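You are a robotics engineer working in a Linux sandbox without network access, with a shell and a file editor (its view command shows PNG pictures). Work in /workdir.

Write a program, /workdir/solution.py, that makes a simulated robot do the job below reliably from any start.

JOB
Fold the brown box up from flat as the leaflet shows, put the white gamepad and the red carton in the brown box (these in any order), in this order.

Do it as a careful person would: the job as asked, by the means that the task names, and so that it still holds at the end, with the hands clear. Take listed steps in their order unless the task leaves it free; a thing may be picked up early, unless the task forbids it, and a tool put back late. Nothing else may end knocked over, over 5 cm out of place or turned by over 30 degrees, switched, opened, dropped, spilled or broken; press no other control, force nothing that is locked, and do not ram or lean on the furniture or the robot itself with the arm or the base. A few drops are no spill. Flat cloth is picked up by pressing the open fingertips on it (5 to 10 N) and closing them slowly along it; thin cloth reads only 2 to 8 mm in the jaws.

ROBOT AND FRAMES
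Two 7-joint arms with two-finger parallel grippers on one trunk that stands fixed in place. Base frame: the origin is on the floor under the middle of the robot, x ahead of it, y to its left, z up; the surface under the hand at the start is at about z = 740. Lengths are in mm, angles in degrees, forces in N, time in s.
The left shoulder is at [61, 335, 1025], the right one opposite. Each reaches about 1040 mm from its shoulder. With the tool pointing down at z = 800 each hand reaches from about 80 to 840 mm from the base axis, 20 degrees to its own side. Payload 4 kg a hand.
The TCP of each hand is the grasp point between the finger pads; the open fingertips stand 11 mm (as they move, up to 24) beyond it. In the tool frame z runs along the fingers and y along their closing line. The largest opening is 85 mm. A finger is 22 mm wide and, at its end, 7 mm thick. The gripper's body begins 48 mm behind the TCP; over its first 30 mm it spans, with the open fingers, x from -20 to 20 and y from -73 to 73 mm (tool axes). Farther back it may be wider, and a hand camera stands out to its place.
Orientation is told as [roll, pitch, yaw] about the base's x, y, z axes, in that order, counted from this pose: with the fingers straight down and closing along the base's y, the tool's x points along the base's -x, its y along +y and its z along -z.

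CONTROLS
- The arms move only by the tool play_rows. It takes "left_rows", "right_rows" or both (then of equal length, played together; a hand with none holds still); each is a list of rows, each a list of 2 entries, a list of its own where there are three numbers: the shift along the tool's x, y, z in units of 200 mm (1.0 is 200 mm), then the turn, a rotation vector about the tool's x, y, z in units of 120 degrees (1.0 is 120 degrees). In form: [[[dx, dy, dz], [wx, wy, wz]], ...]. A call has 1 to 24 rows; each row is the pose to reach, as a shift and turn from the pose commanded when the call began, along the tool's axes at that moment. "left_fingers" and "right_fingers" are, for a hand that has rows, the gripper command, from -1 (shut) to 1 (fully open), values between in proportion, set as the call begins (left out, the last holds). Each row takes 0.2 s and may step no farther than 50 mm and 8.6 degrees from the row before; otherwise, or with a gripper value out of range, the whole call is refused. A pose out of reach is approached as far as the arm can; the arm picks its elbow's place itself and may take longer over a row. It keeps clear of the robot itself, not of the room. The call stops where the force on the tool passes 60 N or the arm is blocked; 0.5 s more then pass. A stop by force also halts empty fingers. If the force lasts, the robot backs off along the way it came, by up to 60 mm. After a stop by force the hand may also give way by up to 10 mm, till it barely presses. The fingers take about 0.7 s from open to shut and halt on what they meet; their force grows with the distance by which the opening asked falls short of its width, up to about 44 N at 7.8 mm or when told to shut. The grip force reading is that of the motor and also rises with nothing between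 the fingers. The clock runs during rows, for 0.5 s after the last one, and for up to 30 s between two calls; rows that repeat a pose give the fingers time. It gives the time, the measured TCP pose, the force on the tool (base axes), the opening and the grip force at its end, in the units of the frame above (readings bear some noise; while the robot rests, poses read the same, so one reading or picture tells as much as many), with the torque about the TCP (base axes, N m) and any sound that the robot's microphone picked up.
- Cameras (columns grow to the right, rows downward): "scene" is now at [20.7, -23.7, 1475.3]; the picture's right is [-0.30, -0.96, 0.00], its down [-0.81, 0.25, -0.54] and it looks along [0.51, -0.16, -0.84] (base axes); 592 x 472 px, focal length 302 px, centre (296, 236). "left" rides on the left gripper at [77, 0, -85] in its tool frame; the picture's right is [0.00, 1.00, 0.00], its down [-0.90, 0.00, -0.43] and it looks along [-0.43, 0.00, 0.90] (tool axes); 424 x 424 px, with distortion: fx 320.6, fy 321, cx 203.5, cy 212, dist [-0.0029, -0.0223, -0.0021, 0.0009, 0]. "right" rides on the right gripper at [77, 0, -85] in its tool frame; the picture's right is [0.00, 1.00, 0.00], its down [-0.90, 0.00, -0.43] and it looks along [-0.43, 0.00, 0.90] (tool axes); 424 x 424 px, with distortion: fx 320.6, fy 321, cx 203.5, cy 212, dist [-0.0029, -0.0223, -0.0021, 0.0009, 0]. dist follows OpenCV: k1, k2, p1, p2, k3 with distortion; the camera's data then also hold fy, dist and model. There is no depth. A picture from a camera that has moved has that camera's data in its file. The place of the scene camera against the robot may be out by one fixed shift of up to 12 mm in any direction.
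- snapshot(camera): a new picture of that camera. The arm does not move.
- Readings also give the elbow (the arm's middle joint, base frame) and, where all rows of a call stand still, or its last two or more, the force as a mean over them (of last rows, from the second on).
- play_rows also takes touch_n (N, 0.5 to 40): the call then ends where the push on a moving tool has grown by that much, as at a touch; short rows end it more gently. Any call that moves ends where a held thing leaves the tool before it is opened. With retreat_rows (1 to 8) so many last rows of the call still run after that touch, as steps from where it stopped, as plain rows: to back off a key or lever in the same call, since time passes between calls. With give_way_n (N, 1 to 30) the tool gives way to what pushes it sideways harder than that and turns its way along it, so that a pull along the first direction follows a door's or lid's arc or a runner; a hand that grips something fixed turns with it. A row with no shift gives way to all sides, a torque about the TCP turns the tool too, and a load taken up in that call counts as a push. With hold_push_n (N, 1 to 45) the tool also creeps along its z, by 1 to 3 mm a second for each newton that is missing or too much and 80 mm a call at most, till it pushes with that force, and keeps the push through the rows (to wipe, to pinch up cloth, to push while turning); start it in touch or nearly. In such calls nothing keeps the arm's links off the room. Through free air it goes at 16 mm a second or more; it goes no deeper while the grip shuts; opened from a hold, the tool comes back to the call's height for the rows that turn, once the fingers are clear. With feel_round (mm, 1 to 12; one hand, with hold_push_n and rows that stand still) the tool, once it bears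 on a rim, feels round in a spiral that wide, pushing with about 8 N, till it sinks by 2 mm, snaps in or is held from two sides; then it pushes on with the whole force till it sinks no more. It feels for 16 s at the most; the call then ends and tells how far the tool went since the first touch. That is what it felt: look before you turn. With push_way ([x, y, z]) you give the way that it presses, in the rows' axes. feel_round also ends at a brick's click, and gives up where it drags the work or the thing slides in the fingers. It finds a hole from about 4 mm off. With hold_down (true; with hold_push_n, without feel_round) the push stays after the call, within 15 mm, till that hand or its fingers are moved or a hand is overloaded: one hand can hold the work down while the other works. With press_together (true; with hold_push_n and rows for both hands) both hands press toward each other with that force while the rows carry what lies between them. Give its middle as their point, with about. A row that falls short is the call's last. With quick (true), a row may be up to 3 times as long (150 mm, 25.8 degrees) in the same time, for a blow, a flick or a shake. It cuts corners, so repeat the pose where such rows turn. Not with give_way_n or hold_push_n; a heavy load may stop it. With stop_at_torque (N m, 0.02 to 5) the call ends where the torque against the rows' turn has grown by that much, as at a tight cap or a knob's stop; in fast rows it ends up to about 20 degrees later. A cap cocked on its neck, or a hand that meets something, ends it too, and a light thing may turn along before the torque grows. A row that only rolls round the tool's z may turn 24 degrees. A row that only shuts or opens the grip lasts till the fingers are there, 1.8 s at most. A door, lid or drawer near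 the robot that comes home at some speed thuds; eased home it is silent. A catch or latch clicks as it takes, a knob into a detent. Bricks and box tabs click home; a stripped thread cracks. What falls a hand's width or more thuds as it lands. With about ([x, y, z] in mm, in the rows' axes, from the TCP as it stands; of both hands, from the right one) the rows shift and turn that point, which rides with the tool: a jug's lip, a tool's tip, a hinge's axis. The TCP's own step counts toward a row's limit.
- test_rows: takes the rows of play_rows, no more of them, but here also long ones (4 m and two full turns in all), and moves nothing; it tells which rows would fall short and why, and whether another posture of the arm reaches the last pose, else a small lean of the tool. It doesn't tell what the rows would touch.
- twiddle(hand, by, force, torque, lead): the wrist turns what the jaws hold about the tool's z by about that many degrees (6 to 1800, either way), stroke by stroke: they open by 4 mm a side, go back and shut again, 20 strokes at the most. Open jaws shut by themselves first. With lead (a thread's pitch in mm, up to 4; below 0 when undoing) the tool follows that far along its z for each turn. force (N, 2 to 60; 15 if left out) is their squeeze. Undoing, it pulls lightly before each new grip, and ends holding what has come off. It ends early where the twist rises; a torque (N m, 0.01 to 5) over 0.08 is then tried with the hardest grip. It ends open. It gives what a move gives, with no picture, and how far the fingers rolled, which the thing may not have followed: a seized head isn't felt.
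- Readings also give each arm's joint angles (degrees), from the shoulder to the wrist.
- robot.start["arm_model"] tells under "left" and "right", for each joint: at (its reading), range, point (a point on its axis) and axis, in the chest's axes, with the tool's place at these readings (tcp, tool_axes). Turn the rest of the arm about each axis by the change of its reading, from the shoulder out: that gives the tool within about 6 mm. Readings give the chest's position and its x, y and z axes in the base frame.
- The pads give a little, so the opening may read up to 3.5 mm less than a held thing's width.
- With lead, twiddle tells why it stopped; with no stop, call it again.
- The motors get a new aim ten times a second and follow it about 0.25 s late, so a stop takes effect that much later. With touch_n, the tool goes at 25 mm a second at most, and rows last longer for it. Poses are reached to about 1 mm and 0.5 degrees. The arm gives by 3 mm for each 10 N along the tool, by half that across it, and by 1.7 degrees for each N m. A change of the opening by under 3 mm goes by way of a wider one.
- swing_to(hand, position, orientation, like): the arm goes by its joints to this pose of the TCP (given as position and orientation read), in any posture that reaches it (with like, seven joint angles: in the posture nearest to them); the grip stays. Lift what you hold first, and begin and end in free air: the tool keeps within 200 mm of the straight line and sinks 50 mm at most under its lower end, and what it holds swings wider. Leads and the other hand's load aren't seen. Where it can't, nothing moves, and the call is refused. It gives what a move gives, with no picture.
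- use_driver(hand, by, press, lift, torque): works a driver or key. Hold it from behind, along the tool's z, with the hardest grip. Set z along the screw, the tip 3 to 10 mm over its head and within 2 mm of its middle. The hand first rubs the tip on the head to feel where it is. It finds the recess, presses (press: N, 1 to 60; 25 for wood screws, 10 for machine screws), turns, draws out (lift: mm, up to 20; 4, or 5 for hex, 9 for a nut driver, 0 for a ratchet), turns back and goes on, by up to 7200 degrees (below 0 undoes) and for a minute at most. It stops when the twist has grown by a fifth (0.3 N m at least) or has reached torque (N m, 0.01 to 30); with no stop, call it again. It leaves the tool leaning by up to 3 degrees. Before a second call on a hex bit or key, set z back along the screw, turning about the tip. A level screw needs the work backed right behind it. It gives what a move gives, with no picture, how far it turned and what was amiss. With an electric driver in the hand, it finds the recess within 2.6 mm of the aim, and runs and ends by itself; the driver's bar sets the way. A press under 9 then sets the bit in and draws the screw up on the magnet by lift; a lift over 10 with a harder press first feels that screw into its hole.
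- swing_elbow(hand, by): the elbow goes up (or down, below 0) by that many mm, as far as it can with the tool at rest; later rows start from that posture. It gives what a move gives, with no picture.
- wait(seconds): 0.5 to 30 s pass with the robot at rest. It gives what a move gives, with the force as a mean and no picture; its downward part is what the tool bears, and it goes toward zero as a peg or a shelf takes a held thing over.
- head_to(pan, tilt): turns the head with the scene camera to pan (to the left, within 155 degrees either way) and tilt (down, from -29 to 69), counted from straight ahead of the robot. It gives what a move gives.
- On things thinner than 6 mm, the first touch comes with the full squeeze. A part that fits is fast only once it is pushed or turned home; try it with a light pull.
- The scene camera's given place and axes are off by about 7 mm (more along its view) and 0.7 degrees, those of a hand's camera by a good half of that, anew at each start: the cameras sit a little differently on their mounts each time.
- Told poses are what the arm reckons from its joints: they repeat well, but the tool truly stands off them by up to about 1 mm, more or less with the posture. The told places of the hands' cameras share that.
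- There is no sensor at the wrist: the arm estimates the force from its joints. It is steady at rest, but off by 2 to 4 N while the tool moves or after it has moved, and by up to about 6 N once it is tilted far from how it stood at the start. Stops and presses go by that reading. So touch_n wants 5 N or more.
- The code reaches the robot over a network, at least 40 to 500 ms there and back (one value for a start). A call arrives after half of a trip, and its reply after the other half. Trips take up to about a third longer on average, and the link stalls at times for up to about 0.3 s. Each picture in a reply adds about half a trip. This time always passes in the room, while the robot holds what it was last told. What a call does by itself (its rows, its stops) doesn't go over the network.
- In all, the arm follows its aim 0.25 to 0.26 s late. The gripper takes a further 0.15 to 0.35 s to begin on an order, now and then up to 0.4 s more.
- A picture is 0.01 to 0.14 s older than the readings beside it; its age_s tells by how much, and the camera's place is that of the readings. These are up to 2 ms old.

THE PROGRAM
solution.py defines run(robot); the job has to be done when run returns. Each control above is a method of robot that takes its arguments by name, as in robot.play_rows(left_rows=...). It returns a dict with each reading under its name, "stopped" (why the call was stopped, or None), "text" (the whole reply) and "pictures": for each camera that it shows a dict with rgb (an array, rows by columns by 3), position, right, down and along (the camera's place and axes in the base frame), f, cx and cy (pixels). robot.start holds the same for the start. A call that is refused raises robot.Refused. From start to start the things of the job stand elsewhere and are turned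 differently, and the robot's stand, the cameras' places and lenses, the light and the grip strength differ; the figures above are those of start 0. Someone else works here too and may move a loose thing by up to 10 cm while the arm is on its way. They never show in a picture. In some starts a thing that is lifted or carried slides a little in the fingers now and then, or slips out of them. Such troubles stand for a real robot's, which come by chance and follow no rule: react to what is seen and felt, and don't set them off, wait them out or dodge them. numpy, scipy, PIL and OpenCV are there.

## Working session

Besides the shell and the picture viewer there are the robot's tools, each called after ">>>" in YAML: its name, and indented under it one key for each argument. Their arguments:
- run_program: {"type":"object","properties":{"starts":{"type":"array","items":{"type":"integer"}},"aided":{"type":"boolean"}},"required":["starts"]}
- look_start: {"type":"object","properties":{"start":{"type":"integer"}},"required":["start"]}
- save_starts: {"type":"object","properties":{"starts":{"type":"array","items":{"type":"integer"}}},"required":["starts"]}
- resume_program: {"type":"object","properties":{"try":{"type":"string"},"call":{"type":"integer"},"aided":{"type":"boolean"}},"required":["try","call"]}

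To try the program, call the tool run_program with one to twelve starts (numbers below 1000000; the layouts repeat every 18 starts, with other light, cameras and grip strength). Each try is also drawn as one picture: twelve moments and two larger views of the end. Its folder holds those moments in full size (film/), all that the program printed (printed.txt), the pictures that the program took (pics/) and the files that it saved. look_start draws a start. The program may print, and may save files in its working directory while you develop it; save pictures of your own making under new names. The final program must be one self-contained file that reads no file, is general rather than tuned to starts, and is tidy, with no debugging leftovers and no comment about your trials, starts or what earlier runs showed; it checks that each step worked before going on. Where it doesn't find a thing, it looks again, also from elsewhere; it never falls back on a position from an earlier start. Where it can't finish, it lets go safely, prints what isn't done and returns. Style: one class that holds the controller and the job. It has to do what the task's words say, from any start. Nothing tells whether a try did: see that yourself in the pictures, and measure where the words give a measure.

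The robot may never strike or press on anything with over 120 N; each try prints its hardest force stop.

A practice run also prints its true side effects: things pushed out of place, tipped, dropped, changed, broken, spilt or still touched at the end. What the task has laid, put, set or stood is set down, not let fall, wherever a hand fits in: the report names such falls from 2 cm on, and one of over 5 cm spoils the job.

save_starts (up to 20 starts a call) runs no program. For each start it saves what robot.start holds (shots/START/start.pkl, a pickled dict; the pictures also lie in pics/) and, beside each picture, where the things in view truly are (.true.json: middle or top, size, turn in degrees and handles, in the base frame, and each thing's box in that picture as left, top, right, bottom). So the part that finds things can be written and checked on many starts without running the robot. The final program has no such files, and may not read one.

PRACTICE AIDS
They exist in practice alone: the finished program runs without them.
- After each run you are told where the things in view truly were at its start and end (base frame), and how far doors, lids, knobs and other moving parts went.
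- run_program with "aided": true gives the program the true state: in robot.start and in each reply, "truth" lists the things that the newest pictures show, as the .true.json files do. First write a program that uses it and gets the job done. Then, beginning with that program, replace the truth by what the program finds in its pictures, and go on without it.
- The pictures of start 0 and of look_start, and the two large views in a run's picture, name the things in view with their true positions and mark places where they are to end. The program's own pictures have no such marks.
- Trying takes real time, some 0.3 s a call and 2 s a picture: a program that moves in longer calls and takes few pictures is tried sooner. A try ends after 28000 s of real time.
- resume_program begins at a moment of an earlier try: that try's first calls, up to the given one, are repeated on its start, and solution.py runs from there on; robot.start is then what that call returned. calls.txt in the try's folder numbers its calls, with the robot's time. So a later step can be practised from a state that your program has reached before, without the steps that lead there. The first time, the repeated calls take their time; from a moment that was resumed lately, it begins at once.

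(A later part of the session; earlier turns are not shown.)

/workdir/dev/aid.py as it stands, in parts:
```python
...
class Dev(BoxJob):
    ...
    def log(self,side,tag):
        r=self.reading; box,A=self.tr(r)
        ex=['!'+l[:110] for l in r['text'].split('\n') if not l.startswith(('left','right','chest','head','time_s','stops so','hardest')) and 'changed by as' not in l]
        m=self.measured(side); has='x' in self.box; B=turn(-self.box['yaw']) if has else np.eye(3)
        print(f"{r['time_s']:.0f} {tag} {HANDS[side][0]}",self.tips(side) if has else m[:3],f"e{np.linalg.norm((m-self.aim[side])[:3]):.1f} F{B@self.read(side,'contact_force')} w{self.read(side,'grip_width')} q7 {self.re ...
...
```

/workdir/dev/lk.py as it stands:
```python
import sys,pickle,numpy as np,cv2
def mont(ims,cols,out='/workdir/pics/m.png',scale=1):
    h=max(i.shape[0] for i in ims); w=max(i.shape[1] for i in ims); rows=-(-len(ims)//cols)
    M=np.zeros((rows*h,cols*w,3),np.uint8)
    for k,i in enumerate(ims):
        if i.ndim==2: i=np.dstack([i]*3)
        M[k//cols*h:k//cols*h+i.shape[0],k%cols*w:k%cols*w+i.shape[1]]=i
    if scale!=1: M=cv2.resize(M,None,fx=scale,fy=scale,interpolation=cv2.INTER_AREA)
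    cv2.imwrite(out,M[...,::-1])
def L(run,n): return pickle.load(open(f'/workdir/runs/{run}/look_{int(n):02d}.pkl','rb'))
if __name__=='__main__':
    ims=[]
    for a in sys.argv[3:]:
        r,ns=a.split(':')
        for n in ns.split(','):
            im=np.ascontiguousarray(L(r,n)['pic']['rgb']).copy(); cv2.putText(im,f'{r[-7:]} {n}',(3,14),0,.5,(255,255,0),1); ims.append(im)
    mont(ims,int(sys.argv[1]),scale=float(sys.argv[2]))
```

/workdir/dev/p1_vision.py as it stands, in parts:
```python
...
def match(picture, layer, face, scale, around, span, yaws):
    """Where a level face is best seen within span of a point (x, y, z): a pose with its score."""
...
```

```bash
cd /workdir; sh() { grep -n "stand_end\|pinch\|lock_end\|STEP raise\|STEP squ" runs/029_start$1/log.txt | sed 's/q7.*el-\?[0-9]*//' | cut -c1-190; }; echo == 34; sh 34 | head -64
```

```text
== 34
83:STEP square_wall (1, 1, 0) True t270
88:STEP square_wall (-1, 1, 0) True t282
103:STEP raise_end (1, 0) True t314
110:329 travel:stand_end l [ -0.  230.2  48.9] e0.6 F[-1.5 -0.1  1.1] w0.0  F88 N90 L[93 92|39 1 1] R[93 93] [-0.1  1.4  0.1]
111:333 stand_end l [  0.7 116.5 107.2] e0.8 F[ 1.  -0.7  0.4] w0.0  F88 N90 L[93 92|90 5 4] R[93 93] [-0.1  1.4  0.1]
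112:336 stand_end l [ 0.4 88.1 67.7] e0.8 F[ 1.7 -1.   2.9] w50.4  F88 N90 L[93 92|90 73 12] R[93 93] [-0.1  1.4  0.1]
113:338 pinch l [ 0.3 87.5 56.1] e0.7 F[ 2.8 -3.4  4.7] w50.8  F88 N90 L[93 92|90 88 11] R[93 93] [-0.1  1.4  0.1]
114:340 pinch l [ 0.3 90.9 45.2] e0.7 F[-0.7 -1.6  4.5] w50.8  F88 N90 L[93 92|90 99 14] R[93 93] [-0.1  1.4  0.1]
115:342 pinch l [ 0.8 93.1 34.6] e1.1 F[ 1.4 -2.9  5.7] w38.0  F88 N90 L[93 92|90 100 34] R[93 93] [-0.1  1.4  0.1]
116:343 pinch l [ 1.1 96.7 27.9] e1.2 F[ 2.9 -4.4  2.5] w28.8  F88 N90 L[92 92|90 100 51] R[93 93] [-0.1  1.4  0.1]
117:345 pinch l [-0.6 96.9 32. ] e1.1 F[ 0.4 -4.   1.5] w28.8  F88 N90 L[90 90|89 98 50] R[93 93] [-0.1  1.4  0.1]
118:347 pinch l [  0.2 102.1  33.1] e3.9 F[-0.4 -5.9 -0.2] w18.4  F88 N90 L[90 90|89 91 73] R[93 93] [-0.1  1.4  0.1]
119:348 pinch l [  1.5 100.7  34. ] e1.5 F[ 2.1 -3.6 -0.5] w25.6  F88 N90 L[90 90|89 89 65] R[93 93] [-0.1  1.4  0.1]
120:350 pinch l [  0.8 103.2  34. ] e2.8 F[ 1.5 -5.5  1.1] w16.7  F88 N90 L[90 90|89 85 81] R[93 93] [-0.1  1.4  0.1]
121:351 pinch l [  0.3 100.7  33.9] e0.9 F[ 0.1 -4.6 -0.2] w24.5  F88 N90 L[90 90|88 84 72] R[93 93] [-0.1  1.4  0.1]
122:353 pinch l [  0.3 103.3  33.6] e2.7 F[-1.  -4.7  1.8] w16.0  F88 N90 L[90 90|89 81 87] R[93 93] [-0.1  1.4  0.1]
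123:354 pinch l [  0.4 101.8  34.3] e0.4 F[-0.4 -2.6  2.9] w23.2  F88 N90 L[90 90|88 80 79] R[93 93] [-0.1  1.4  0.1]
124:356 pinch l [  0.1 103.9  34.1] e1.9 F[ 0.6 -3.1  1. ] w14.8  F88 N90 L[90 90|89 76 94] R[93 93] [-0.1  1.4  0.1]
125:358 pinch l [  0.4 103.1  34.2] e0.8 F[ 1.7 -2.1  1. ] w21.2  F88 N90 L[90 90|89 75 97] R[93 93] [-0.1  1.4  0.1]
126:360 pinch l [  1.4 104.   27.3] e2.9 F[-0.3 -5.5  6.4] w15.7  F88 N90 L[90 90|89 75 97] R[93 93] [-0.1  1.4  0.1]
127:361 pinch l [  0.2 107.1  26.6] e0.8 F[ 1.  -2.8  1.2] w40.3  F88 N90 L[90 90|89 75 97] R[93 93] [-0.1  1.4  0.1]
130:STEP lock_end (1, 0) False t364
131:STEP raise_end (1, 0) True t364
136:STEP square_wall (1, 1, 0) True t379
141:STEP square_wall (-1, 1, 0) True t389
142:393 travel:stand_end l [ -0.  112.9  31.9] e0.8 F[ 0.6 -2.   1.4] w84.8  F88 N90 L[89 89|52 57 56] R[93 93] [-0.4  0.7  0. ]
143:396 stand_end l [ 0.8 65.7 47.7] e0.9 F[0.8 1.9 1.1] w85.1  F88 N90 L[90 90|89 57 56] R[93 93] [-0.4  0.7  0. ]
144:398 pinch l [ 0.6 87.8 55. ] e1.2 F[ 0.2 -0.9 -0.2] w50.4  F88 N90 L[90 90|88 57 56] R[93 93] [-0.4  0.7  0. ]
145:400 pinch l [ 0.3 90.9 43.9] e0.9 F[ 1.1  0.2 -1. ] w50.4  F88 N90 L[90 90|84 62 60] R[93 93] [-0.4  0.7  0. ]
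146:401 pinch l [ 0.7 93.3 34. ] e1.0 F[ 1.2 -1.3  0.9] w38.0  F88 N90 L[90 90|88 72 67] R[93 93] [-0.4  0.7  0. ]
147:403 pinch l [ 0.8 97.6 27.3] e1.2 F[ 1.  -0.3  3.1] w28.4  F88 N90 L[90 90|88 80 74] R[93 93] [-0.4  0.7  0. ]
148:405 pinch l [ 0.4 97.9 32.2] e1.2 F[ 0.4 -1.7 -0.1] w28.4  F88 N90 L[90 90|88 77 74] R[93 93] [-0.4  0.7  0. ]
149:406 pinch l [  0.3 104.3  34.7] e1.5 F[ 1.1 -5.   0.9] w12.8  F88 N90 L[90 90|89 72 101] R[93 93] [-0.4  0.7  0. ]
150:408 pinch l [  0.9 103.8  33.9] e1.1 F[ 1.1 -2.4  1.6] w19.6  F88 N90 L[90 90|90 71 103] R[93 93] [-0.4  0.7  0. ]
151:411 pinch l [  0.2 105.6  34.4] e0.3 F[-1.5 -3.5  3.6] w9.5  F88 N90 L[90 90|90 70 110] R[93 93] [-0.4  0.7  0. ]
152:413 pinch l [  0.9 106.7  25.3] e1.3 F[-0.8 -2.1  0. ] w14.4  F88 N90 L[90 90|90 78 101] R[93 93] [-0.4  0.7  0. ]
153:414 pinch l [  0.1 106.6  26.3] e0.5 F[-0.  -2.  -0.6] w40.3  F88 N90 L[90 90|90 78 101] R[93 93] [-0.4  0.7  0. ]
156:421 travel:lock_end l [  0.4 102.   74.8] e0.9 F[ 1.1 -1.2  2.7] w0.0  F88 N90 L[90 90|90 78 101] R[93 93] [-0.6  0.5  0.1]
157:426 lock_end l [  0.8 102.   74.9] e1.1 F[ 0.8 -0.1  0.6] w0.0  F88 N90 L[90 90|90 93 86] R[93 93] [-0.6  0.5  0.1] !heard: click, click
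160:STEP lock_end (1, 1) True t428
176:STEP raise_end (-1, 0) True t472
184:488 travel:stand_end r [   0.1 -230.5   49.2] e0.6 F[-0.8  0.1  0.1] w0.0  F88 N90 L[90 90|90 93 86] R[93 92|38 1 1] [0.1 0.8 0.2]
185:492 stand_end r [  -1.  -116.6  107.6] e1.1 F[-0.7 -1.1 -0.2] w0.0  F88 N90 L[90 90|90 93 86] R[93 92|89 5 4] [ 0.5 -0.2 -0.8]
186:495 stand_end r [ -0.1 -88.   68.2] e1.1 F[-1.6 -0.8  2.3] w50.0  F88 N90 L[90 90|90 93 86] R[93 93|90 72 12] [ 0.5 -0.2 -0.8]
187:497 pinch r [ -0.3 -87.7  56.5] e1.1 F[1.3 0.8 2.2] w50.0  F88 N90 L[90 90|90 93 86] R[93 93|90 88 11] [ 0.5 -0.2 -0.8]
188:498 pinch r [ -0.5 -89.9  45.6] e1.2 F[0.9 2.6 1.5] w50.4  F88 N90 L[90 90|90 93 86] R[93 92|90 99 13] [ 0.5 -0.2 -0.8]
189:500 pinch r [ -0.6 -91.2  34.9] e1.8 F[-1.5  2.6  1.2] w38.0  F88 N90 L[90 90|90 93 86] R[92 92|90 99 34] [ 0.5 -0.2 -0.8]
190:502 pinch r [ -0.6 -96.8  28.5] e0.9 F[-0.3  3.2  1.7] w28.8  F88 N90 L[90 90|90 93 87] R[91 91|90 99 53] [ 0.5 -0.2 -0.8]
191:504 pinch r [  0.1 -96.2  33.1] e0.9 F[0.8 1.4 1.3] w28.8  F88 N90 L[90 90|90 93 87] R[90 90|89 98 49] [ 0.5 -0.2 -0.8]
192:505 pinch r [  -0.5 -101.    34.7] e4.9 F[-0.1  8.4 -0.5] w18.7  F88 N90 L[90 90|90 93 87] R[90 90|89 94 69] [ 0.5 -0.2 -0.8]
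193:507 pinch r [  -0.5 -100.1   34.1] e0.6 F[ 1.2 -0.4  1. ] w25.6  F88 N90 L[90 90|90 93 87] R[90 90|89 94 61] [ 0.5 -0.2 -0.8]
194:508 pinch r [  -0.6 -101.3   35.2] e4.6 F[ 0.1  6.7 -0.7] w18.0  F88 N90 L[90 90|90 93 87] R[90 90|89 91 73] [ 0.5 -0.2 -0.8]
195:510 pinch r [  -0.5 -100.6   34.9] e0.9 F[0.7 0.8 1.1] w25.2  F88 N90 L[90 90|90 93 87] R[90 90|89 91 64] [ 0.5 -0.2 -0.8]
196:512 pinch r [  -0.2 -102.    35.3] e3.9 F[ 0.6  6.5 -0.4] w17.3  F88 N90 L[90 90|90 93 87] R[90 90|89 87 78] [ 0.5 -0.2 -0.8]
197:513 pinch r [  -0.  -100.8   35.1] e1.0 F[-0.3  1.6  0.3] w24.5  F88 N90 L[90 90|90 93 87] R[90 90|89 87 69] [ 0.5 -0.2 -0.8]
198:515 pinch r [   0.2 -102.5   34.8] e3.3 F[ 1.   5.5 -0.7] w16.4  F88 N90 L[90 90|90 93 87] R[90 90|89 82 85] [ 0.5 -0.2 -0.8]
199:516 pinch r [  -0.2 -100.9   34.4] e0.7 F[-0.6  1.5 -0.2] w23.2  F88 N90 L[90 90|90 93 87] R[90 90|88 78 79] [ 0.5 -0.2 -0.8]
200:518 pinch r [   0.3 -102.    30.5] e6.3 F[-2.6  6.   8.9] w17.6  F88 N90 L[90 90|90 93 87] R[90 90|89 84 83] [ 0.5 -0.2 -0.8]
201:520 pinch r [  -0.2 -105.9   27.2] e0.7 F[-0.4  0.8  1.3] w40.3  F88 N90 L[90 90|90 93 87] R[90 90|88 81 76] [ 0.5 -0.2 -0.8]
204:STEP lock_end (-1, 0) False t523
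205:STEP raise_end (-1, 0) True t523
210:STEP square_wall (1, -1, 0) True t538
215:STEP square_wall (-1, -1, 0) True t549
216:553 travel:stand_end r [  -0.2 -114.2   32.3] e0.6 F[-0.9  0.1  0. ] w85.1  F91 N91 L[90 90|90 93 87] R[89 89|51 57 46] [-0.  -2.1 -0.5]
```

```bash
cd /workdir; cat > dev/pin.py <<'E'
import sys,re
for run in sys.argv[1:]:
    print('==',run); o=''
    for l in open(f'/workdir/runs/{run}/log.txt'):
        m=re.match(r'(\d+) (pinch|lock_end|stand_end|roll_end|seat_end) ([lr]) \[(.*?)\] e(\S+) F\[(.*?)\] w(\S+)',l)
        if m:
            a=re.search(m[3].upper()+r'\[[^\]|]*\|(.*?)\]',l); p=m[4].split()
            o+=f"{m[2][0]}({abs(float(p[1])):.0f},{float(p[2]):.0f})w{float(m[7]):.0f}:{a[1].replace(' ','/') if a else ''}{' CLICK' if 'click' in l else ''} "
        if l.startswith('STEP lock'): print(o,l.strip()); o=''
E
python3 dev/pin.py 029_start22 029_start27 029_start29 029_start25 | cut -c1-700; python3 dev/pin.py 029_start34 | tail -1;  python3 dev/pin.py 029_start30 029_start31
```

```text
== 029_start22
s(116,108)w0:89/5/4 s(87,67)w50:90/73/12 p(87,56)w50:90/88/11 p(90,45)w51:90/96/17 p(93,36)w38:90/99/35 p(96,28)w29:90/99/52 p(97,32)w29:89/97/51 p(102,34)w18:89/90/74 p(100,35)w25:89/90/64 p(102,34)w17:89/84/83 p(100,34)w24:88/81/75 p(104,34)w14:89/75/97 p(103,34)w21:89/74/98 p(105,35)w11:90/70/108 p(104,34)w18:90/69/110 p(106,25)w15:90/69/110 p(106,27)w41:90/69/110 l(101,75)w0:90/69/109  STEP lock_end (1, 0) False t336
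l(101,74)w0:90/70/109  STEP lock_end (1, 1) True t346
s(117,109)w0:89/5/4 s(88,69)w50:90/69/13 p(87,58)w50:90/84/12 p(89,49)w50:90/81/27 p(93,37)w37:89/96/36 p(96,31)w29:89/98/50 p(97,34)w29:89/97/47 p(102,36)w17:89/92/72 p(102,36)w24:89/92/62 p(102,35)w17:89/88/77 p(101,36)w24:88/87/67 p(103,35)w16:89/82/85 p(101,36)w23:88/78/78 p(104,36)w14:89/76/95 p(103,36)w21:89/76/96 p(103,27)w15:89/76/96 p(105,28)w40:88/71/82  STEP lock_end (-1, 0) False t444
s(67,49)w85:88/54/54 p(88,57)w50:87/54/54 p(91,46)w50:84/61/59 p(94,36)w36:88/68/71 p(97,29)w31:88/77/73 p(97,35)w29:88/75/72 p(104,35)w13:90/71/103 p(104,36)w19:90/70/105 p(105,36)w10:90/70/108 p(107,27)w14:90/78/102 p(107,29)w40:90/78/102 l(102,77)w0:90/85/94 CLICK  STEP lock_end (-1, 1) True t501
== 029_start27
s(117,108)w0:89/5/4 s(88,69)w50:90/73/11 p(88,58)w50:90/87/10 p(91,46)w50:90/98/13 p(93,36)w38:90/99/35 p(97,30)w29:90/99/52 p(96,34)w29:89/98/49 p(101,34)w18:89/90/74 p(100,35)w25:89/89/66 p(102,35)w16:89/84/83 p(101,35)w24:88/80/76 p(103,35)w15:89/78/92 p(103,35)w22:89/77/93 p(104,35)w13:89/73/100 p(104,35)w20:89/72/101 p(104,28)w16:89/72/101 p(107,27)w40:89/72/101 l(102,77)w0:89/73/100  STEP lock_end (1, 0) False t398
l(102,76)w0:51/56/60  STEP lock_end (1, 1) False t408
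s(66,49)w85:89/56/60 p(88,57)w50:88/56/60 p(91,45)w50:84/59/62 p(93,35)w40:87/67/70 p(98,28)w28:88/74/80 p(98,34)w28:88/72/78 p(104,36)w13:89/72/101 p(104,35)w20:90/71/104 p(105,36)w11:90/70/107 p(105,35)w18:90/69/109 p(106,36)w9:90/71/110 p(107,26)w15:90/76/103 p(106,28)w40:90/76/103 l(102,77)w0:90/88/91 CLICK  STEP lock_end (1, 2) True t466
s(116,108)w0:89/5/4 s(88,69)w50:90/72/12 p(87,57)w50:90/87/11 p(90,46)w50:90/98/14 p(93,36)w38:90/99/34 p(96,30)w29:90/99/50 p(97,33)w29:89/98/49 p(103,35)w18:89/90/74 p(101,35)w25:89/90/65 p(103,35)w16:89/83/84 p(101,35)w24:88/80/76 p(104,35)w15:89/77/93 p(103,35)w22:89/75/96 p(105,36)w13:89/73/101 p(104,35)w20:89/72/101 p(105,27)w15:89/72/101 p(106,27)w40:89/72/101 l(101,75)w0:89/72/101  STEP lock_end (-1, 0) False t554
l(102,76)w0:89/73/100  STEP lock_end (-1, 1) False t564
s(66,48)w85:88/55/60 p(87,56)w50:87/55/60 p(91,45)w50:84/59/62 p(93,34)w38:88/67/71 p(97,28)w28:88/75/79 p(98,33)w28:88/72/79 p(104,35)w12:90/70/106 p(104,35)w18:90/77/102 p(105,35)w10:90/77/103 p(106,26)w14:90/80/99 p(106,28)w40:90/80/99 l(102,75)w0:90/93/87 CLICK  STEP lock_end (-1, 2) True t621
== 029_start29
s(116,107)w0:90/4/4 s(87,68)w50:90/73/12 p(87,57)w51:90/87/11 p(90,45)w51:90/99/13 p(93,36)w38:90/100/34 p(96,30)w29:90/100/50 p(96,33)w29:89/98/49 p(101,35)w19:89/95/67 p(99,35)w26:89/95/57 p(101,34)w18:89/92/71 p(100,35)w26:89/92/62 p(102,34)w18:89/88/77 p(100,35)w25:88/87/67 p(103,34)w16:89/83/84 p(100,35)w24:88/79/76 p(102,31)w18:89/84/82 p(105,27)w40:88/82/73  STEP lock_end (1, 0) False t399
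s(66,48)w85:89/57/46 p(87,56)w50:88/58/46 p(91,45)w50:84/67/53 p(92,35)w38:88/77/61 p(97,29)w28:88/85/67 p(97,33)w28:88/83/67 p(103,36)w16:89/80/89 p(101,35)w23:89/78/91 p(103,34)w14:89/76/95 p(103,34)w21:89/75/97 p(104,35)w13:89/73/100 p(103,35)w20:89/72/102 p(104,35)w12:90/70/105 p(104,36)w19:90/70/108 p(105,26)w15:90/70/108 p(106,27)w40:90/70/108 l(101,76)w0:90/70/108  STEP lock_end (1, 1) True t472
s(117,107)w0:89/5/4 s(88,67)w50:90/75/12 p(88,56)w50:90/90/10 p(90,46)w50:90/99/14 p(92,36)w38:90/100/33 p(96,28)w29:90/99/51 p(97,32)w29:90/98/49 p(102,34)w19:89/92/71 p(101,34)w26:89/93/62 p(103,34)w18:89/86/80 p(100,34)w25:88/83/72 p(104,34)w16:89/80/89 p(102,34)w24:89/78/92 p(105,34)w14:89/75/97 p(103,34)w21:89/73/99 p(105,25)w16:89/73/99 p(107,27)w41:89/73/99 l(101,75)w0:89/74/98  STEP lock_end (-1, 0) False t580
s(66,48)w85:88/56/58 p(88,56)w50:88/56/58 p(91,44)w50:84/61/62 p(93,34)w37:88/70/70 p(97,28)w29:89/78/76 p(98,32)w29:88/76/76 p(104,35)w14:89/74/98 p(103,34)w21:89/72/102 p(105,35)w12:90/70/106 p(105,34)w18:90/69/110 p(106,34)w10:90/70/110 p(107,25)w15:90/69/109 p(107,26)w41:90/69/109 l(102,75)w0:90/70/109  STEP lock_end (-1, 1) True t649
== 029_start25
s(117,108)w0:88/5/5 s(88,68)w50:90/73/12 p(87,56)w50:90/88/11 p(90,46)w50:90/99/14 p(92,35)w38:90/99/35 p(97,29)w28:90/99/53 p(96,32)w28:89/98/51 p(102,34)w17:89/86/80 p(100,34)w25:88/82/74 p(104,35)w14:89/74/99 p(103,34)w20:90/70/107 p(105,35)w9:90/70/110 p(106,26)w15:90/78/101 p(106,27)w40:90/78/101 l(101,76)w0:90/87/92 CLICK  STEP lock_end (1, 0) True t366
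s(117,106)w0:89/5/4 s(88,67)w50:90/74/12 p(88,56)w50:90/89/11 p(92,45)w50:90/99/16 p(93,34)w37:90/99/37 p(98,28)w28:90/99/54 p(97,32)w29:89/98/52 p(103,34)w16:89/82/86 p(103,34)w23:89/73/99 p(105,34)w9:90/70/110 p(107,24)w15:90/79/100 p(107,26)w40:90/80/100 l(102,74)w0:90/91/89 CLICK  STEP lock_end (-1, 0) True t462
s(67,48)w85:90/57/46 p(88,56)w50:89/57/46 p(91,45)w50:86/66/53 p(93,34)w38:90/75/62 p(97,29)w29:90/84/66 p(98,33)w29:90/82/66 p(105,35)w16:89/81/87 p(102,35)w24:88/81/74 p(105,35)w16:89/80/89 p(102,34)w23:88/77/79 p(105,35)w15:89/77/93 p(102,35)w22:88/79/78 p(106,35)w15:89/78/91 p(102,35)w22:88/78/79 p(104,29)w18:89/84/83 p(106,27)w40:88/80/74 l(101,76)w0:50/57/47  STEP lock_end (-1, 1) True t601
== 029_start30
s(117,108)w0:88/5/4 s(87,68)w50:90/72/13 p(87,57)w50:90/86/11 p(90,46)w50:90/98/14 p(92,35)w37:90/99/35 p(96,29)w29:90/99/52 p(96,34)w29:89/98/49 p(102,36)w17:89/89/75 p(101,36)w24:89/89/66 p(102,36)w16:89/81/88 p(100,35)w22:88/79/79 p(103,36)w13:89/73/99 p(104,35)w20:90/72/102 p(105,36)w9:90/70/110 p(105,26)w15:90/78/101 p(106,27)w40:90/78/101 l(101,76)w0:90/84/95 CLICK  STEP lock_end (-1, 0) True t319
s(116,106)w0:89/5/4 s(88,67)w50:90/74/12 p(87,56)w51:90/88/11 p(90,45)w51:90/99/14 p(92,35)w38:90/99/36 p(96,28)w28:90/99/53 p(96,33)w28:89/98/51 p(101,34)w18:89/91/73 p(100,34)w25:89/91/65 p(102,35)w15:89/80/90 p(102,34)w22:89/82/80 p(104,35)w12:90/71/103 p(103,34)w19:90/70/105 p(105,34)w9:90/71/109 p(105,25)w15:90/78/101 p(106,26)w40:90/79/100 l(101,75)w0:90/94/86 CLICK  STEP lock_end (1, 0) True t408
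== 029_start31
s(117,107)w0:89/5/4 s(88,68)w50:90/73/12 p(88,56)w50:90/87/11 p(91,45)w51:90/99/14 p(93,35)w38:90/100/35 p(96,29)w29:90/100/51 p(97,32)w29:89/98/50 p(102,34)w17:89/86/80 p(101,34)w25:88/83/73 p(104,35)w14:89/76/95 p(104,34)w21:89/73/99 p(106,35)w10:90/70/110 p(106,25)w15:90/79/100 p(107,27)w40:90/80/100 l(102,75)w0:90/92/87 CLICK  STEP lock_end (-1, 0) True t323
s(116,107)w0:89/5/4 s(88,67)w50:90/73/12 p(87,56)w50:90/88/11 p(90,45)w51:90/99/14 p(93,35)w38:90/99/35 p(96,27)w29:90/99/52 p(96,32)w29:89/97/50 p(103,35)w16:89/82/86 p(101,34)w24:88/79/79 p(104,35)w12:90/72/103 p(104,34)w19:90/70/106 p(105,34)w10:90/70/110 p(106,25)w15:90/78/101 p(106,26)w40:90/78/101 l(101,74)w0:90/93/86 CLICK  STEP lock_end (1, 0) True t413
```

```bash
cd /workdir; for s in 27 29 22; do echo == $s; grep "STEP" runs/029_start$s/log.txt | grep False | tr '\n' ' '; echo; awk '/STEP fold_ear/{exit} {print}' runs/029_start$s/log.txt | grep -v "find_blank\|travel:survey\|let_go\|withdraw\|travel:press" | sed 's/ L\[0 -\?[0-9]*\] R\[0 -\?[0-9]*\]//; s/w0.0 //' | cut -c1-140 | awk '{k=$2; if(k=="press"&&p=="press"){l=$0}else{if(l)print l; l=""; if(k=="press")l=$0; else print}; p=k}' | head -44; done
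```

```text
== 27
STEP fold_wall (-1, 0) False t71 STEP fold_wall (1, 0) False t153 STEP lock_end (1, 0) False t398 STEP lock_end (1, 1) False t408 STEP lock_end (-1, 0) False t554 STEP lock_end (-1, 1) False t564 
  CALIB [ 0.3  0.5 -0.5] [ 1.2 -3.5  4.4  0.5  0.1  0.5] [ 3.4 -0.1  3.2  0.7  0.2  0.1]
39 press l [36.3 18.4  3. ] e28.0 F[-1.8  5.1 32.6] q7 -17 el148 F0 N0 [ 0.9 -0.8 -0.5]
  LOOK 6 r t39 s0.94 [ 0.3  1.2 -0.5] est F0 N0 true F0 N0
44 travel:meet_edge r [-126.3  -50.2   12.3] e0.5 F[ 0.4  1.  -0.3] q7 -3 el-255 F0 N0 [ 0.3  1.2 -0.5]
45 meet_edge r [-126.3  -49.5    2.9] e0.0 F[0.6 1.2 1. ] q7 -3 el-253 F0 N0 [ 0.3  1.2 -0.5]
47 meet_edge r [-146.1  -49.8    0.7] e0.5 F[ 0.3  0.6 -0.2] q7 -2 el-259 F0 N0 [ 0.3  1.2 -0.5]
49 meet_edge r [-139.9  -50.3    1.2] e0.0 F[-1.8  0.7 -0.5] q7 -2 el-258 F0 N0 [ 1.2  0.9 -0.5]
52 bend_wall r [-145.2  -49.6    5.6] e0.9 F[ 0.5  0.6 -0.5] q7 -3 el-258 F0 N0 [4.1 0.  1.5]
55 bend_wall r [-33.  -66.4  21.4] e1.0 F[0.4 0.5 0.2] q7 -0 el-253 F0 N0 [4.1 0.  1.5]
68 bend_wall r [-109.4  -49.9   37. ] e0.3 F[0.1 0.6 0.3] q7 -2 el-258 F0 N0 [ 3.8 -0.9  1.5]
  LOOK 7 r t71 s0.96 [0.7 0.3 0.4] est F0 N0 true F0 N0
STEP fold_wall (-1, 0) False t71
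76 travel:meet_edge r [-125.9  -50.2   10.9] e1.1 F[ 0.3 -0.4  0.2] q7 -1 el-259 F0 N0 [0.7 0.3 0.4]
77 meet_edge r [-124.3  -50.1    2.7] e0.0 F[ 0.5 -0.7  1.2] q7 -1 el-258 F0 N0 [0.7 0.3 0.4]
79 meet_edge r [-147.1  -50.6    1.2] e1.3 F[ 1.  -1.  -0.5] q7 -1 el-261 F0 N0 [0.7 0.3 0.4]
81 meet_edge r [-139.7  -49.9    1.1] e0.0 F[-1.1 -0.2  0.2] q7 -1 el-259 F0 N0 [0.7 0.3 0.4]
84 bend_wall r [-145.5  -50.4    6.2] e0.7 F[-0.3 -0.1 -0.3] q7 -2 el-260 F0 N12 [3.9 0.3 1.4]
87 bend_wall r [-35.1 -66.4  29.8] e8.7 F[-8.1  2.1 14.5] q7 1 el-254 F0 N142 [ 5.7 -0.3  2.4]
100 bend_wall r [-109.2  -50.1   37.7] e0.5 F[0.9 0.3 0.7] q7 -1 el-259 F0 N86 [ 5.7 -0.3  2.4]
  LOOK 8 r t102 s0.99 [0.8 1.4 0.1] est F0 N87 true F0 N86 L[0 -10] R[0 -10]
STEP fold_wall (-1, 1) True t102
113 press l [-33.4  17.5   3. ] e28.1 F[-4.3  3.9 31.6] q7 -20 el132 F0 N86 [ 2.3 -0.2  0.1]
  LOOK 9 r t113 s0.96 [1.  1.4 0.2] est F0 N87 true F0 N86 L[0 -10] R[0 -10]
119 travel:meet_edge r [121.2 -51.2 141.9] e130.0 F[0.1 0.3 0. ] q7 -168 el-208 F0 N86 [1.  1.4 0.2]
121 settle:travel r [125.4 -49.2  11.4] e1.1 F[ 0.4  0.6 -1.4] q7 -164 el-170 F0 N86 [1.  1.4 0.2]
122 meet_edge r [125.9 -49.1   4.4] e0.0 F[ 1.1 -0.4  1.1] q7 -164 el-173 F0 N86 [1.  1.4 0.2]
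124 meet_edge r [145.3 -50.4   2.1] e1.0 F[-0.  -0.1  0.4] q7 -164 el-171 F0 N86 [1.  1.4 0.2]
126 meet_edge r [142.3 -49.9   3.4] e0.0 F[ 2.5 -0.3 -0.5] q7 -164 el-172 F1 N86 [1.  1.4 0.2]
128 bend_wall r [145.5 -51.2   4.4] e2.1 F[ 0.4 -0.   0.3] q7 -164 el-176 F1 N86 [-0.6 -0.1 -0.8]
132 bend_wall r [ 33.  -67.4  20.4] e1.2 F[ 0.2 -0.1  1.1] q7 -155 el-160 F1 N86 [-0.6 -0.1 -0.8]
145 bend_wall r [109.4 -50.1  36.5] e0.8 F[ 0.4  0.8 -0.3] q7 -164 el-178 F1 N86 [-0.6 -0.1 -0.8]
153 settle:travel r [ -34.6 -110.4  219.6] e0.7 F[ 1.6 -0.9  0.4] w85.2 q7 15 el-304 F1 N86 [ 0.3 -0.4 -0.8]
  LOOK 10 r t153 s0.98 [0.8 1.1 0.2] est F0 N87 L[-15 -15] R[-1 -10] true F1 N86
STEP fold_wall (1, 0) False t153
160 travel:meet_edge r [121.5 -50.9 141.2] e129.3 F[0.1 0.7 0.8] q7 -167 el-211 F1 N86 [0.8 1.1 0.2]
162 settle:travel r [125.8 -50.7  11.1] e1.2 F[ 1.1 -0.2  0. ] q7 -164 el-175 F1 N86 [0.8 1.1 0.2]
163 meet_edge r [126.2 -50.5   4.2] e0.0 F[0.7 0.7 1.8] q7 -164 el-175 F0 N86 [0.8 1.1 0.2]
165 meet_edge r [145.6 -50.4   2.2] e0.6 F[ 1.   0.3 -0.1] q7 -164 el-175 F0 N86 [0.8 1.1 0.2]
166 meet_edge r [141.9 -50.1   2.7] e0.0 F[ 2.9  0.  -0.8] q7 -165 el-177 F1 N86 [0.8 1.1 0.2]
169 bend_wall r [145.1 -49.9   5.8] e0.9 F[ 0.4 -0.7 -0.1] q7 -164 el-176 F14 N86 L[0 -10] R[0 -10|1 0 0] [-1.4  0.8 -0.8]
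172 bend_wall r [ 40.3 -65.8  32.2] e12.8 F[7.9 1.7 9.9] q7 -155 el-162 F140 N86 L[-8 -10] R[-8 -10] [-1.4  0.8 -0.8]
185 bend_wall r [108.7 -49.8  36.7] e0.9 F[ 0.4 -0.4  0.5] q7 -165 el-179 F85 N86 L[-8 -10] R[-8 -10] [-1.4  0.8 -0.8]
194 settle:travel r [ -34.8 -110.2  220. ] e0.3 F[ 1.9 -0.1  1.4] w85.2 q7 13 el-305 F85 N86 L[-8 -10] R[-8 -10] [-0.4  0.5 -0.8]
  LOOK 11 r t194 s0.99 [0.8 1.7 0.4] est F87 N87 L[-15 -15] R[-8 -10] true F85 N86 L[-8 -10] R[-8 -10]
== 29
STEP fold_wall (-1, 0) False t80 STEP lock_end (1, 0) False t399 STEP lock_end (-1, 0) False t580 STEP put_in ('white gamepad', 0) False t689 STEP put_in ('red carton', 0) False t836 STEP put_in ('red carton', 1) False t944 STEP put_in ('red carton', 2) False t1051 STEP put_in ('red carton', 3) False t1158 STEP put_in ('red carton', 4) False t1266 
  CALIB [ 0.2 -0.1  0.6] [-1.9 -3.1  7.4  0.1  0.1 -0.5] [ 1.8 -1.7  5.3  0.1  0.1 -0.1]
44 press l [37.2 19.4  2.2] e27.9 F[-2.5  3.4 29.8] q7 -8 el203 F0 N0 [ 2.3 -0.7 -0.4]
  LOOK 6 r t44 s0.94 [ 1.2  0.5 -0.4] est F0 N0 true F0 N0
49 travel:meet_edge r [-126.3  -50.4   12.1] e0.5 F[1.2 0.7 0.6] q7 -23 el-165 F0 N0 [ 1.2  0.5 -0.4]
51 meet_edge r [-127.2  -50.4    3.4] e0.0 F[0.6 0.4 0.8] q7 -23 el-162 F0 N0 [ 1.2  0.5 -0.4]
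54 meet_edge r [-145.4  -49.5    1.1] e0.9 F[1.4 0.8 0.2] q7 -24 el-159 F0 N0 [ 1.2  0.5 -0.4]
56 meet_edge r [-139.   -49.8    0.9] e0.0 F[-1.2  0.6  0.3] q7 -23 el-160 F0 N0 [1.2 0.5 0.6]
59 bend_wall r [-145.8  -50.5    6. ] e0.5 F[0.6 0.6 0.9] q7 -25 el-160 F0 N0 [4.3 0.1 1.6]
62 bend_wall r [-33.6 -67.1  22.6] e1.4 F[1.9 1.8 0.4] q7 -19 el-187 F0 N0 [4.3 0.1 1.6]
77 bend_wall r [-108.5  -49.7   37.5] e0.9 F[1.4 1.5 0.7] q7 -25 el-173 F0 N0 [ 3.3 -0.1  1.6]
  LOOK 7 r t80 s0.94 [0.5 0.8 0.5] est F0 N0 true F0 N0
STEP fold_wall (-1, 0) False t80
85 travel:meet_edge r [-124.8  -50.1   11.9] e1.2 F[0.9 0.7 0.4] q7 -23 el-168 F0 N0 [0.5 0.8 0.5]
87 meet_edge r [-126.   -49.8    3.6] e0.0 F[1.  0.1 0. ] q7 -23 el-166 F0 N0 [0.5 0.8 0.5]
89 meet_edge r [-145.   -50.2    1.7] e1.0 F[0.8 1.4 0.2] q7 -23 el-167 F0 N0 [0.5 0.8 0.5]
92 meet_edge r [-138.9  -50.3    1.9] e0.0 F[ 0.3  1.4 -0.2] q7 -23 el-168 F0 N0 [0.5 0.8 0.5]
95 bend_wall r [-145.4  -49.5    5.3] e1.1 F[0.3 1.6 1. ] q7 -24 el-166 F0 N13 [3.5 1.3 0.5]
98 bend_wall r [-36.6 -65.9  30.3] e9.5 F[-9.3  0.6 15. ] q7 -19 el-194 F0 N143 [3.5 1.3 1.5]
112 bend_wall r [-109.8  -49.4   37.3] e0.7 F[ 1.9 -0.3 -0.4] q7 -24 el-179 F0 N87 [3.5 1.3 1.5]
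  LOOK 8 r t115 s0.97 [0.6 1.5 0.4] est F0 N89 true F0 N87 L[0 -13] R[0 -13]
STEP fold_wall (-1, 1) True t115
127 press l [-33.2  19.4   2. ] e28.1 F[-5.5  1.  37.5] q7 -8 el217 F0 N87 [2.7 0.8 0.4]
  LOOK 9 r t127 s0.95 [1.  1.5 0.5] est F0 N89 true F0 N87 L[0 -13] R[0 -13]
135 travel:meet_edge r [125.9 -51.7  13.2] e2.1 F[ 0.6  0.9 -0.8] q7 145 el-303 F0 N87 [1.  1.5 0.5]
137 meet_edge r [125.9 -51.    3.7] e0.0 F[1.  0.7 1. ] q7 145 el-303 F0 N87 [1.  1.5 0.5]
139 meet_edge r [145.8 -50.7   1.9] e0.7 F[0.8 1.3 0.5] q7 148 el-293 F0 N87 [1.  1.5 0.5]
141 meet_edge r [141.7 -50.6   2. ] e0.0 F[ 1.5  1.1 -0.1] q7 148 el-294 F0 N87 [1.  1.5 0.5]
144 bend_wall r [146.2 -49.7   5.2] e0.9 F[0.5 1.  0.2] q7 149 el-292 F15 N87 [ 0.2  0.4 -0.5]
147 bend_wall r [ 41.6 -65.9  32.3] e13.6 F[ 9.2  1.6 13.6] q7 133 el-349 F141 N87 L[-11 -13] R[-11 -13] [ 0.2  0.4 -0.5]
161 bend_wall r [108.9 -49.6  36.3] e1.2 F[0.9 1.6 0.2] q7 143 el-309 F87 N87 L[-13 -13] R[-13 -13] [ 0.2  0.4 -0.5]
  LOOK 10 r t166 s0.98 [-0.1  1.2  0.3] est F89 N88 L[-15 -15] R[-13 -13] true F87 N87 L[-13 -13] R[-13 -13]
STEP fold_wall (1, 0) True t166
180 press l [ 2.  39.4  4.5] e28.0 F[-1.7  0.4 32.8] q7 -93 el125 F87 N87 L[-13 -13] R[-13 -13] [1.  0.4 0.3]
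  LOOK 11 r t180 s0.98 [-0.1  1.1  0.3] est F88 N89 L[-15 -15] R[-13 -13] true F87 N87 L[-13 -13] R[-13 -13]
188 travel:fold_ear r [ 108.6 -127.    25. ] e1.1 F[ 1.8  0.8 -0.1] q7 142 el-387 F87 N87 L[-13 -13] R[-13 -13] [-0.1  1.1  0.3]
192 fold_ear r [ 40.1 -63.6  25. ] e1.5 F[ 0.6 -0.2 -0.4] q7 130 el-361 F82 N87 L[-13 -13] R[159 -13] [-0.1  1.1  0.3]
198 fold_ear r [  25.4 -130.3   25.5] e0.6 F[1.2 1.4 0. ] q7 131 el-413 F80 N87 L[-13 -13] R[91 -13] [-0.1  1.1  0.3]
  LOOK 12 r t204 s0.93 [ 0.4 -0.   0.2] est F81 N89 L[-15 -15] R[92 -12] true F80 N87 L[-13 -13] R[91 -13]
== 22
STEP lock_end (1, 0) False t336 STEP raise_end (-1, 0) False t383 STEP lock_end (-1, 0) False t444 STEP put_in ('white gamepad', 0) False t541 STEP put_in ('red carton', 0) False t673 STEP put_in ('red carton', 1) False t702 STEP put_in ('red carton', 2) False t798 STEP put_in ('red carton', 3) False t826 STEP put_in ('red carton', 4) False t924 
  CALIB [ 0.8  1.  -0.2] [-3.8 -2.   3.4  0.3  0.1 -0.4] [-0.5 -0.6 12.2  0.2  0.1  0.1]
38 press l [36.3 19.4  2.8] e28.0 F[-1.6  1.2 33.5] q7 1 el270 F0 N0 [ 2.   0.1 -0.2]
  LOOK 6 r t38 s0.91 [ 1.5  1.4 -0.2] est F0 N0 true F0 N0
42 travel:meet_edge r [-126.8  -50.4   11.9] e0.9 F[-1.3 -0.3 -1.5] q7 -13 el-41 F0 N0 [ 1.5  1.4 -0.2]
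44 meet_edge r [-126.1  -50.1    2.3] e0.0 F[-1.2  0.4 -0.6] q7 -13 el-39 F0 N0 [ 1.5  1.4 -0.2]
46 meet_edge r [-146.5  -50.4    0.3] e0.6 F[-1.1  0.  -0.6] q7 -14 el-37 F0 N0 [ 1.5  1.4 -0.2]
48 meet_edge r [-139.4  -49.6    0.5] e0.0 F[-2.1 -0.6 -0.3] q7 -14 el-39 F0 N0 [ 1.5  1.4 -0.2]
50 bend_wall r [-145.7  -50.4    5.8] e0.5 F[-1.2 -0.3  0.2] q7 -14 el-39 F0 N12 [4.6 0.9 0.8]
54 bend_wall r [-35.8 -65.5  30.2] e9.3 F[-8.8 -1.5 13.1] q7 -12 el-68 F0 N142 [4.6 0.9 0.8]
67 bend_wall r [-107.9  -50.9   36.7] e1.8 F[-1.8 -0.4 -0.3] q7 -14 el-50 F0 N86 [4.6 0.9 0.8]
  LOOK 7 r t70 s0.95 [ 1.6  1.7 -0.4] est F0 N88 true F0 N86 L[0 -12] R[0 -12]
STEP fold_wall (-1, 0) True t70
79 press l [-33.8  20.    2.8] e28.1 F[-6.3  0.5 39.1] q7 3 el284 F0 N86 [ 1.6  1.7 -0.4]
  LOOK 8 r t79 s0.95 [ 0.9  1.9 -0.4] est F0 N88 true F0 N86 L[0 -12] R[0 -12]
85 travel:meet_edge r [121.7 -52.  140.4] e128.5 F[-1.1  0.6 -1.8] q7 146 el-190 F0 N86 [ 1.9  2.  -0.4]
87 settle:travel r [127.1 -49.5  14. ] e2.3 F[0.1 0.3 0.8] q7 145 el-209 F0 N86 [ 1.9  2.  -0.4]
89 meet_edge r [127.3 -49.7   1. ] e0.0 F[-1.1 -0.4  1.1] q7 145 el-209 F0 N86 [ 1.9  2.  -0.4]
91 meet_edge r [145.7 -49.6  -0.7] e0.5 F[-0.5 -0.7 -1.2] q7 146 el-214 F0 N86 [ 1.9  2.  -0.4]
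93 meet_edge r [140.  -49.2  -0.4] e0.0 F[ 2.8  1.3 -1. ] q7 146 el-211 F0 N86 [ 1.9  2.  -0.4]
96 bend_wall r [145.7 -51.    5.5] e1.2 F[-0.2  0.2 -0.6] q7 146 el-213 F14 N86 [ 0.1  0.8 -1.4]
99 bend_wall r [ 38.9 -67.2  31. ] e11.0 F[ 4.4  0.1 10.7] q7 136 el-238 F139 N86 L[-7 -12] R[-7 -12] [ 0.1  0.8 -1.4]
112 bend_wall r [109.3 -50.6  37. ] e0.6 F[-1.1 -0.3 -0.5] q7 145 el-203 F84 N86 L[-4 -12] R[-4 -12] [ 0.1  0.8 -1.4]
118 settle:travel r [ 63.4 -70.  156.6] e123.7 F[-0.6 -0.3 -0.4] w85.1 q7 176 el-305 F84 N86 L[-4 -12] R[-4 -12] [ 0.1  0.8 -1.4]
118 settle:travel r [ 62.5 -70.9 156. ] e123.0 F[-0.9  0.5 -0.7] w85.1 q7 175 el-306 F84 N86 L[-4 -12] R[-4 -12] [ 0.1  0.8 -1.4]
119 settle:travel r [ 62.3 -71.1 156.7] e122.4 F[-2.  -0.3 -0.9] w85.1 q7 176 el-307 F84 N86 L[-4 -12] R[-4 -12] [ 0.1  0.8 -1.4]
  LOOK 9 r t119 s0.66 [-10.5   3.8  -1. ] est F97 N88 L[-15 -15] R[0 -11] true F84 N86 L[-4 -12] R[-4 -12]
STEP fold_wall (1, 0) True t119
130 press l [ 2.1 39.9  4.5] e28.0 F[-2.2  0.6 32.6] q7 -82 el175 F84 N86 L[-4 -12] R[-4 -12] [-8.5  4.1 -1. ]
  LOOK 10 r t130 s0.60 [-11.5   4.7  -0.9] est F98 N88 L[-15 -15] R[0 -11] true F84 N86 L[-4 -12] R[-4 -12]
133 travel:fold_ear r [ 49.1 -67.4 155.4] e154.6 F[-0.5  0.4 -1.7] q7 176 el-308 F84 N86 L[-4 -12] R[-4 -12] [-11.5   4.7  -0.9]
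136 settle:travel r [ 109.2 -127.3   26.5] e0.6 F[-0.3  0.4 -0.3] q7 136 el-315 F84 N86 L[-4 -12] R[-4 -12] [-11.5   4.7  -0.9]
139 fold_ear r [ 40.8 -63.4  27.1] e1.3 F[-1.8 -0.2 -1. ] q7 121 el-301 F74 N86 L[-4 -12] R[172 -12] [-11.5   4.7  -0.9]
145 fold_ear r [  25.8 -130.5   26.2] e0.4 F[-0.3  0.9 -0.4] q7 116 el-382 F74 N86 L[-4 -12] R[99 -12] [-11.5   4.7  -0.9]
  LOOK 11 r t150 s0.95 [ 0.9  3.2 -0.1] est F75 N88 L[-15 -15] R[91 -11] true F74 N86 L[-4 -12] R[99 -12]
```

```bash
cd /workdir; tail -32 runs/029_start30/log.txt | sed 's/F9[01] N[^|]*|[^|]*|[^]]*\]//g' | cut -c1-150; ls runs/029_start30 | grep look | tail -3; cat /tmp/t1.py | head -30; sed -n '239,246p' runs/029_start22/log.txt | cut -c1-260
```

```text
464 pick r [-268.7 -165.5    8.6] e0.7 F[ 0.3 -0.2  2.1] w60.3 q7 -8 el-366  [1.6 3.1 0.3]
469 carry r [  0.1 -69.1 100.2] e1.3 F[-1.1 -0.8  0.7] w60.3 q7 -68 el-190  [1.6 3.1 0.3]
473 lower r [ -0.2 -69.5  11.5] e0.0 F[-1.6 -0.7  1. ] w60.3 q7 -69 el-174  [1.6 3.1 0.3]
475 release r [ -0.1 -69.6  11.6] e0.1 F[-0.9 -0.9  1.1] w67.1 q7 -69 el-174  [1.6 3.1 0.3]
476 release r [ -0.5 -69.8  81.2] e0.5 F[-1.1  0.1 -0.8] w67.1 q7 -69 el-188  [1.6 3.1 0.3]
480 travel:survey r [-35.2  -0.6 219.5] e0.8 F[-0.5  0.  -0.8] w85.3 q7 13 el-318  [1.6 3.1 0.3]
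  LOOK 36 r t480 s0.99 [1.3 3.2 0.3] est F92 N87 L[89 92|90 180] R[82 89|94 180] true 
STEP put_in ('red carton', 0) False t480
  ITEM 37 red carton [565.5 -35.2  57.4] s0.96 ([545.0, -36.0, 758.0], -125.0, 0)
485 travel:pick r [ 12.3 -87.5 148.2] e0.7 F[-1.   0.3  0.6] w85.3 q7 -65 el-198  [1.3 3.2 0.3]
488 travel:survey r [-35.5  -1.  219.7] e1.1 F[-0.6 -0.7  0.7] w85.3 q7 13 el-318  [1.3 3.2 0.3]
  LOOK 39 r t488 s0.99 [1.1 3.2 0.3] est F92 N87 L[89 92|90 180] R[82 89|94 180] true 
STEP put_in ('red carton', 1) False t488
  ITEM 40 red carton [565.5 -35.1  56.3] s1.00 ([545.0, -36.0, 758.0], -125.0, 0)
493 travel:pick r [ 12.6 -87.9 148.5] e0.6 F[ 0.2 -0.3  1.1] w85.3 q7 -66 el-197  [1.1 3.2 0.3]
497 travel:survey r [-35.3  -0.1 219.6] e0.5 F[-0.7 -1.  -0.4] w85.3 q7 13 el-317  [1.1 3.2 0.3]
  LOOK 42 r t497 s0.99 [1.  3.2 0.3] est F92 N87 L[89 92|90 180] R[82 84|94 180] true 
STEP put_in ('red carton', 2) False t497
  ITEM 43 red carton [565.4 -35.   56.8] s0.96 ([545.0, -36.0, 758.0], -125.0, 0)
502 travel:pick r [ 12.  -87.9 148.1] e1.0 F[-0.9 -0.8  1.7] w85.3 q7 -65 el-197  [1.  3.2 0.3]
505 travel:survey r [-35.4   0.1 219.3] e0.8 F[ 1.  -1.2 -0.3] w85.3 q7 13 el-317  [1.  3.2 0.3]
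  LOOK 45 r t505 s0.99 [1.2 3.5 0.3] est F92 N87 L[89 92|90 180] R[82 84|94 180] true 
STEP put_in ('red carton', 3) False t505
  ITEM 46 red carton [565.6 -35.   57.2] s1.00 ([545.0, -36.0, 758.0], -125.0, 0)
510 travel:pick r [ 12.5 -87.5 148.3] e0.6 F[0.6 0.4 1.5] w85.3 q7 -64 el-198  [1.2 3.5 0.3]
514 travel:survey r [-35.5  -0.7 219.3] e1.1 F[ 0.   0.3 -0.4] w85.3 q7 13 el-317  [1.2 3.5 0.3]
  LOOK 48 r t514 s1.00 [1.3 3.  0.3] est F92 N87 L[89 92|90 180] R[82 84|94 180] true 
STEP put_in ('red carton', 4) False t514
Stopped: the step 'put in' keeps failing
516 travel:park l [222.4 213.6 279.7] e1.1 F[-1.   0.4 -0.2] w85.3 q7 6 el287  [1.3 3.  0.3]
519 travel:park r [-284.7 -144.5  279.4] e0.9 F[-0.1  0.4  0.9] w85.3 q7 -6 el-350  [1.3 3.  0.3]
Not done: the red carton is not in the box
look_46.pkl
look_47.pkl
look_48.pkl
import sys,time,json,glob; sys.path.insert(0,'/workdir/dev')
from lk import *
exec(open('/workdir/dev/p0_head.py').read()+open('/workdir/dev/p1_vision.py').read())
np.set_printoptions(precision=1,suppress=True,linewidth=200)
def prep(p,m=np.zeros(6)): return remounted({**p,**colour_maps(p['rgb'])},m)
def state(d):
    A=d['angles']; b=dict(zip(('x','y','yaw'),d['box']))
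    for s in SIDES:
        b['wall',s]=A.get(('wall',s),0); b['rise',s]=A.get(('end',s),0); b['roll',s]=A.get(('top',s),0)+A.get(('in',s),0)
        for t in SIDES: b['ear',s,t]=A.get(('ear',s,t),0)
    return b
def draw(p,panels):
    im=np.ascontiguousarray(p['rgb']).copy()
    for q in panels: cv2.polylines(im,[np.int32(8*project(p,q))],True,(0,0,255),1,cv2.LINE_AA,3)
    return im
def fitbox(p,box,side):
    ch={('wall',s):range(0,111,6) for s in SIDES}
    ch.update({('ear',s,side):(-15,0,90) for s in SIDES}); ch['rise',side]=range(0,91,6); ch['roll',side]=(0,45,100,180)
    r=rough_box(p,box,ch)
    sp={'x':10,'y':10,'yaw':5,**{n:3 for n in ch}}
    return fit_outline(lambda v:[p],'brown',box_panels,r,sp)
  ITEM 39 white gamepad [ 724.5 -365.2   55. ] s0.82 ([726.0, -367.0, 752.0], 55.0, 0)
532 travel:pick r [ 136.2 -360.    73.8] e3.0 F[ 0.1 -0.4  0. ] w76.2 q7 71 el-260 F90 N91 L[90 90|90 70 107] R[90 90|90 85 94] [1.3 3.9 0.2]
534 settle:travel r [ 138.6 -360.    71.5] e0.7 F[-1.4  1.  -1.2] w76.2 q7 71 el-263 F90 N91 L[90 90|90 70 107] R[90 90|90 85 94] [1.3 3.9 0.2]
537 lower r [ 138.6 -360.3   10.2] e0.0 F[-1.6  0.2  0.4] w76.2 q7 72 el-259 F90 N91 L[90 90|90 70 107] R[90 90|90 85 94] [1.3 3.9 0.2]
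541 travel:survey r [-37.1   0.3 219. ] e2.3 F[-1.3  1.3 -2.6] w85.1 q7 -22 el-37 F90 N91 L[90 90|90 70 107] R[90 90|90 85 94] [1.3 3.9 0.2]
  LOOK 40 r t541 s1.00 [1.3 3.6 0.2] est F90 N93 L[88 92|90 180] R[102 90|94 180] true F90 N91 L[90 90|90 70 107] R[90 90|90 85 94]
STEP put_in ('white gamepad', 0) False t541
  ITEM 41 white gamepad [ 683.7 -392.2   45. ] s0.70 ([672.0, -393.0, 752.0], 46.0, 0)
```

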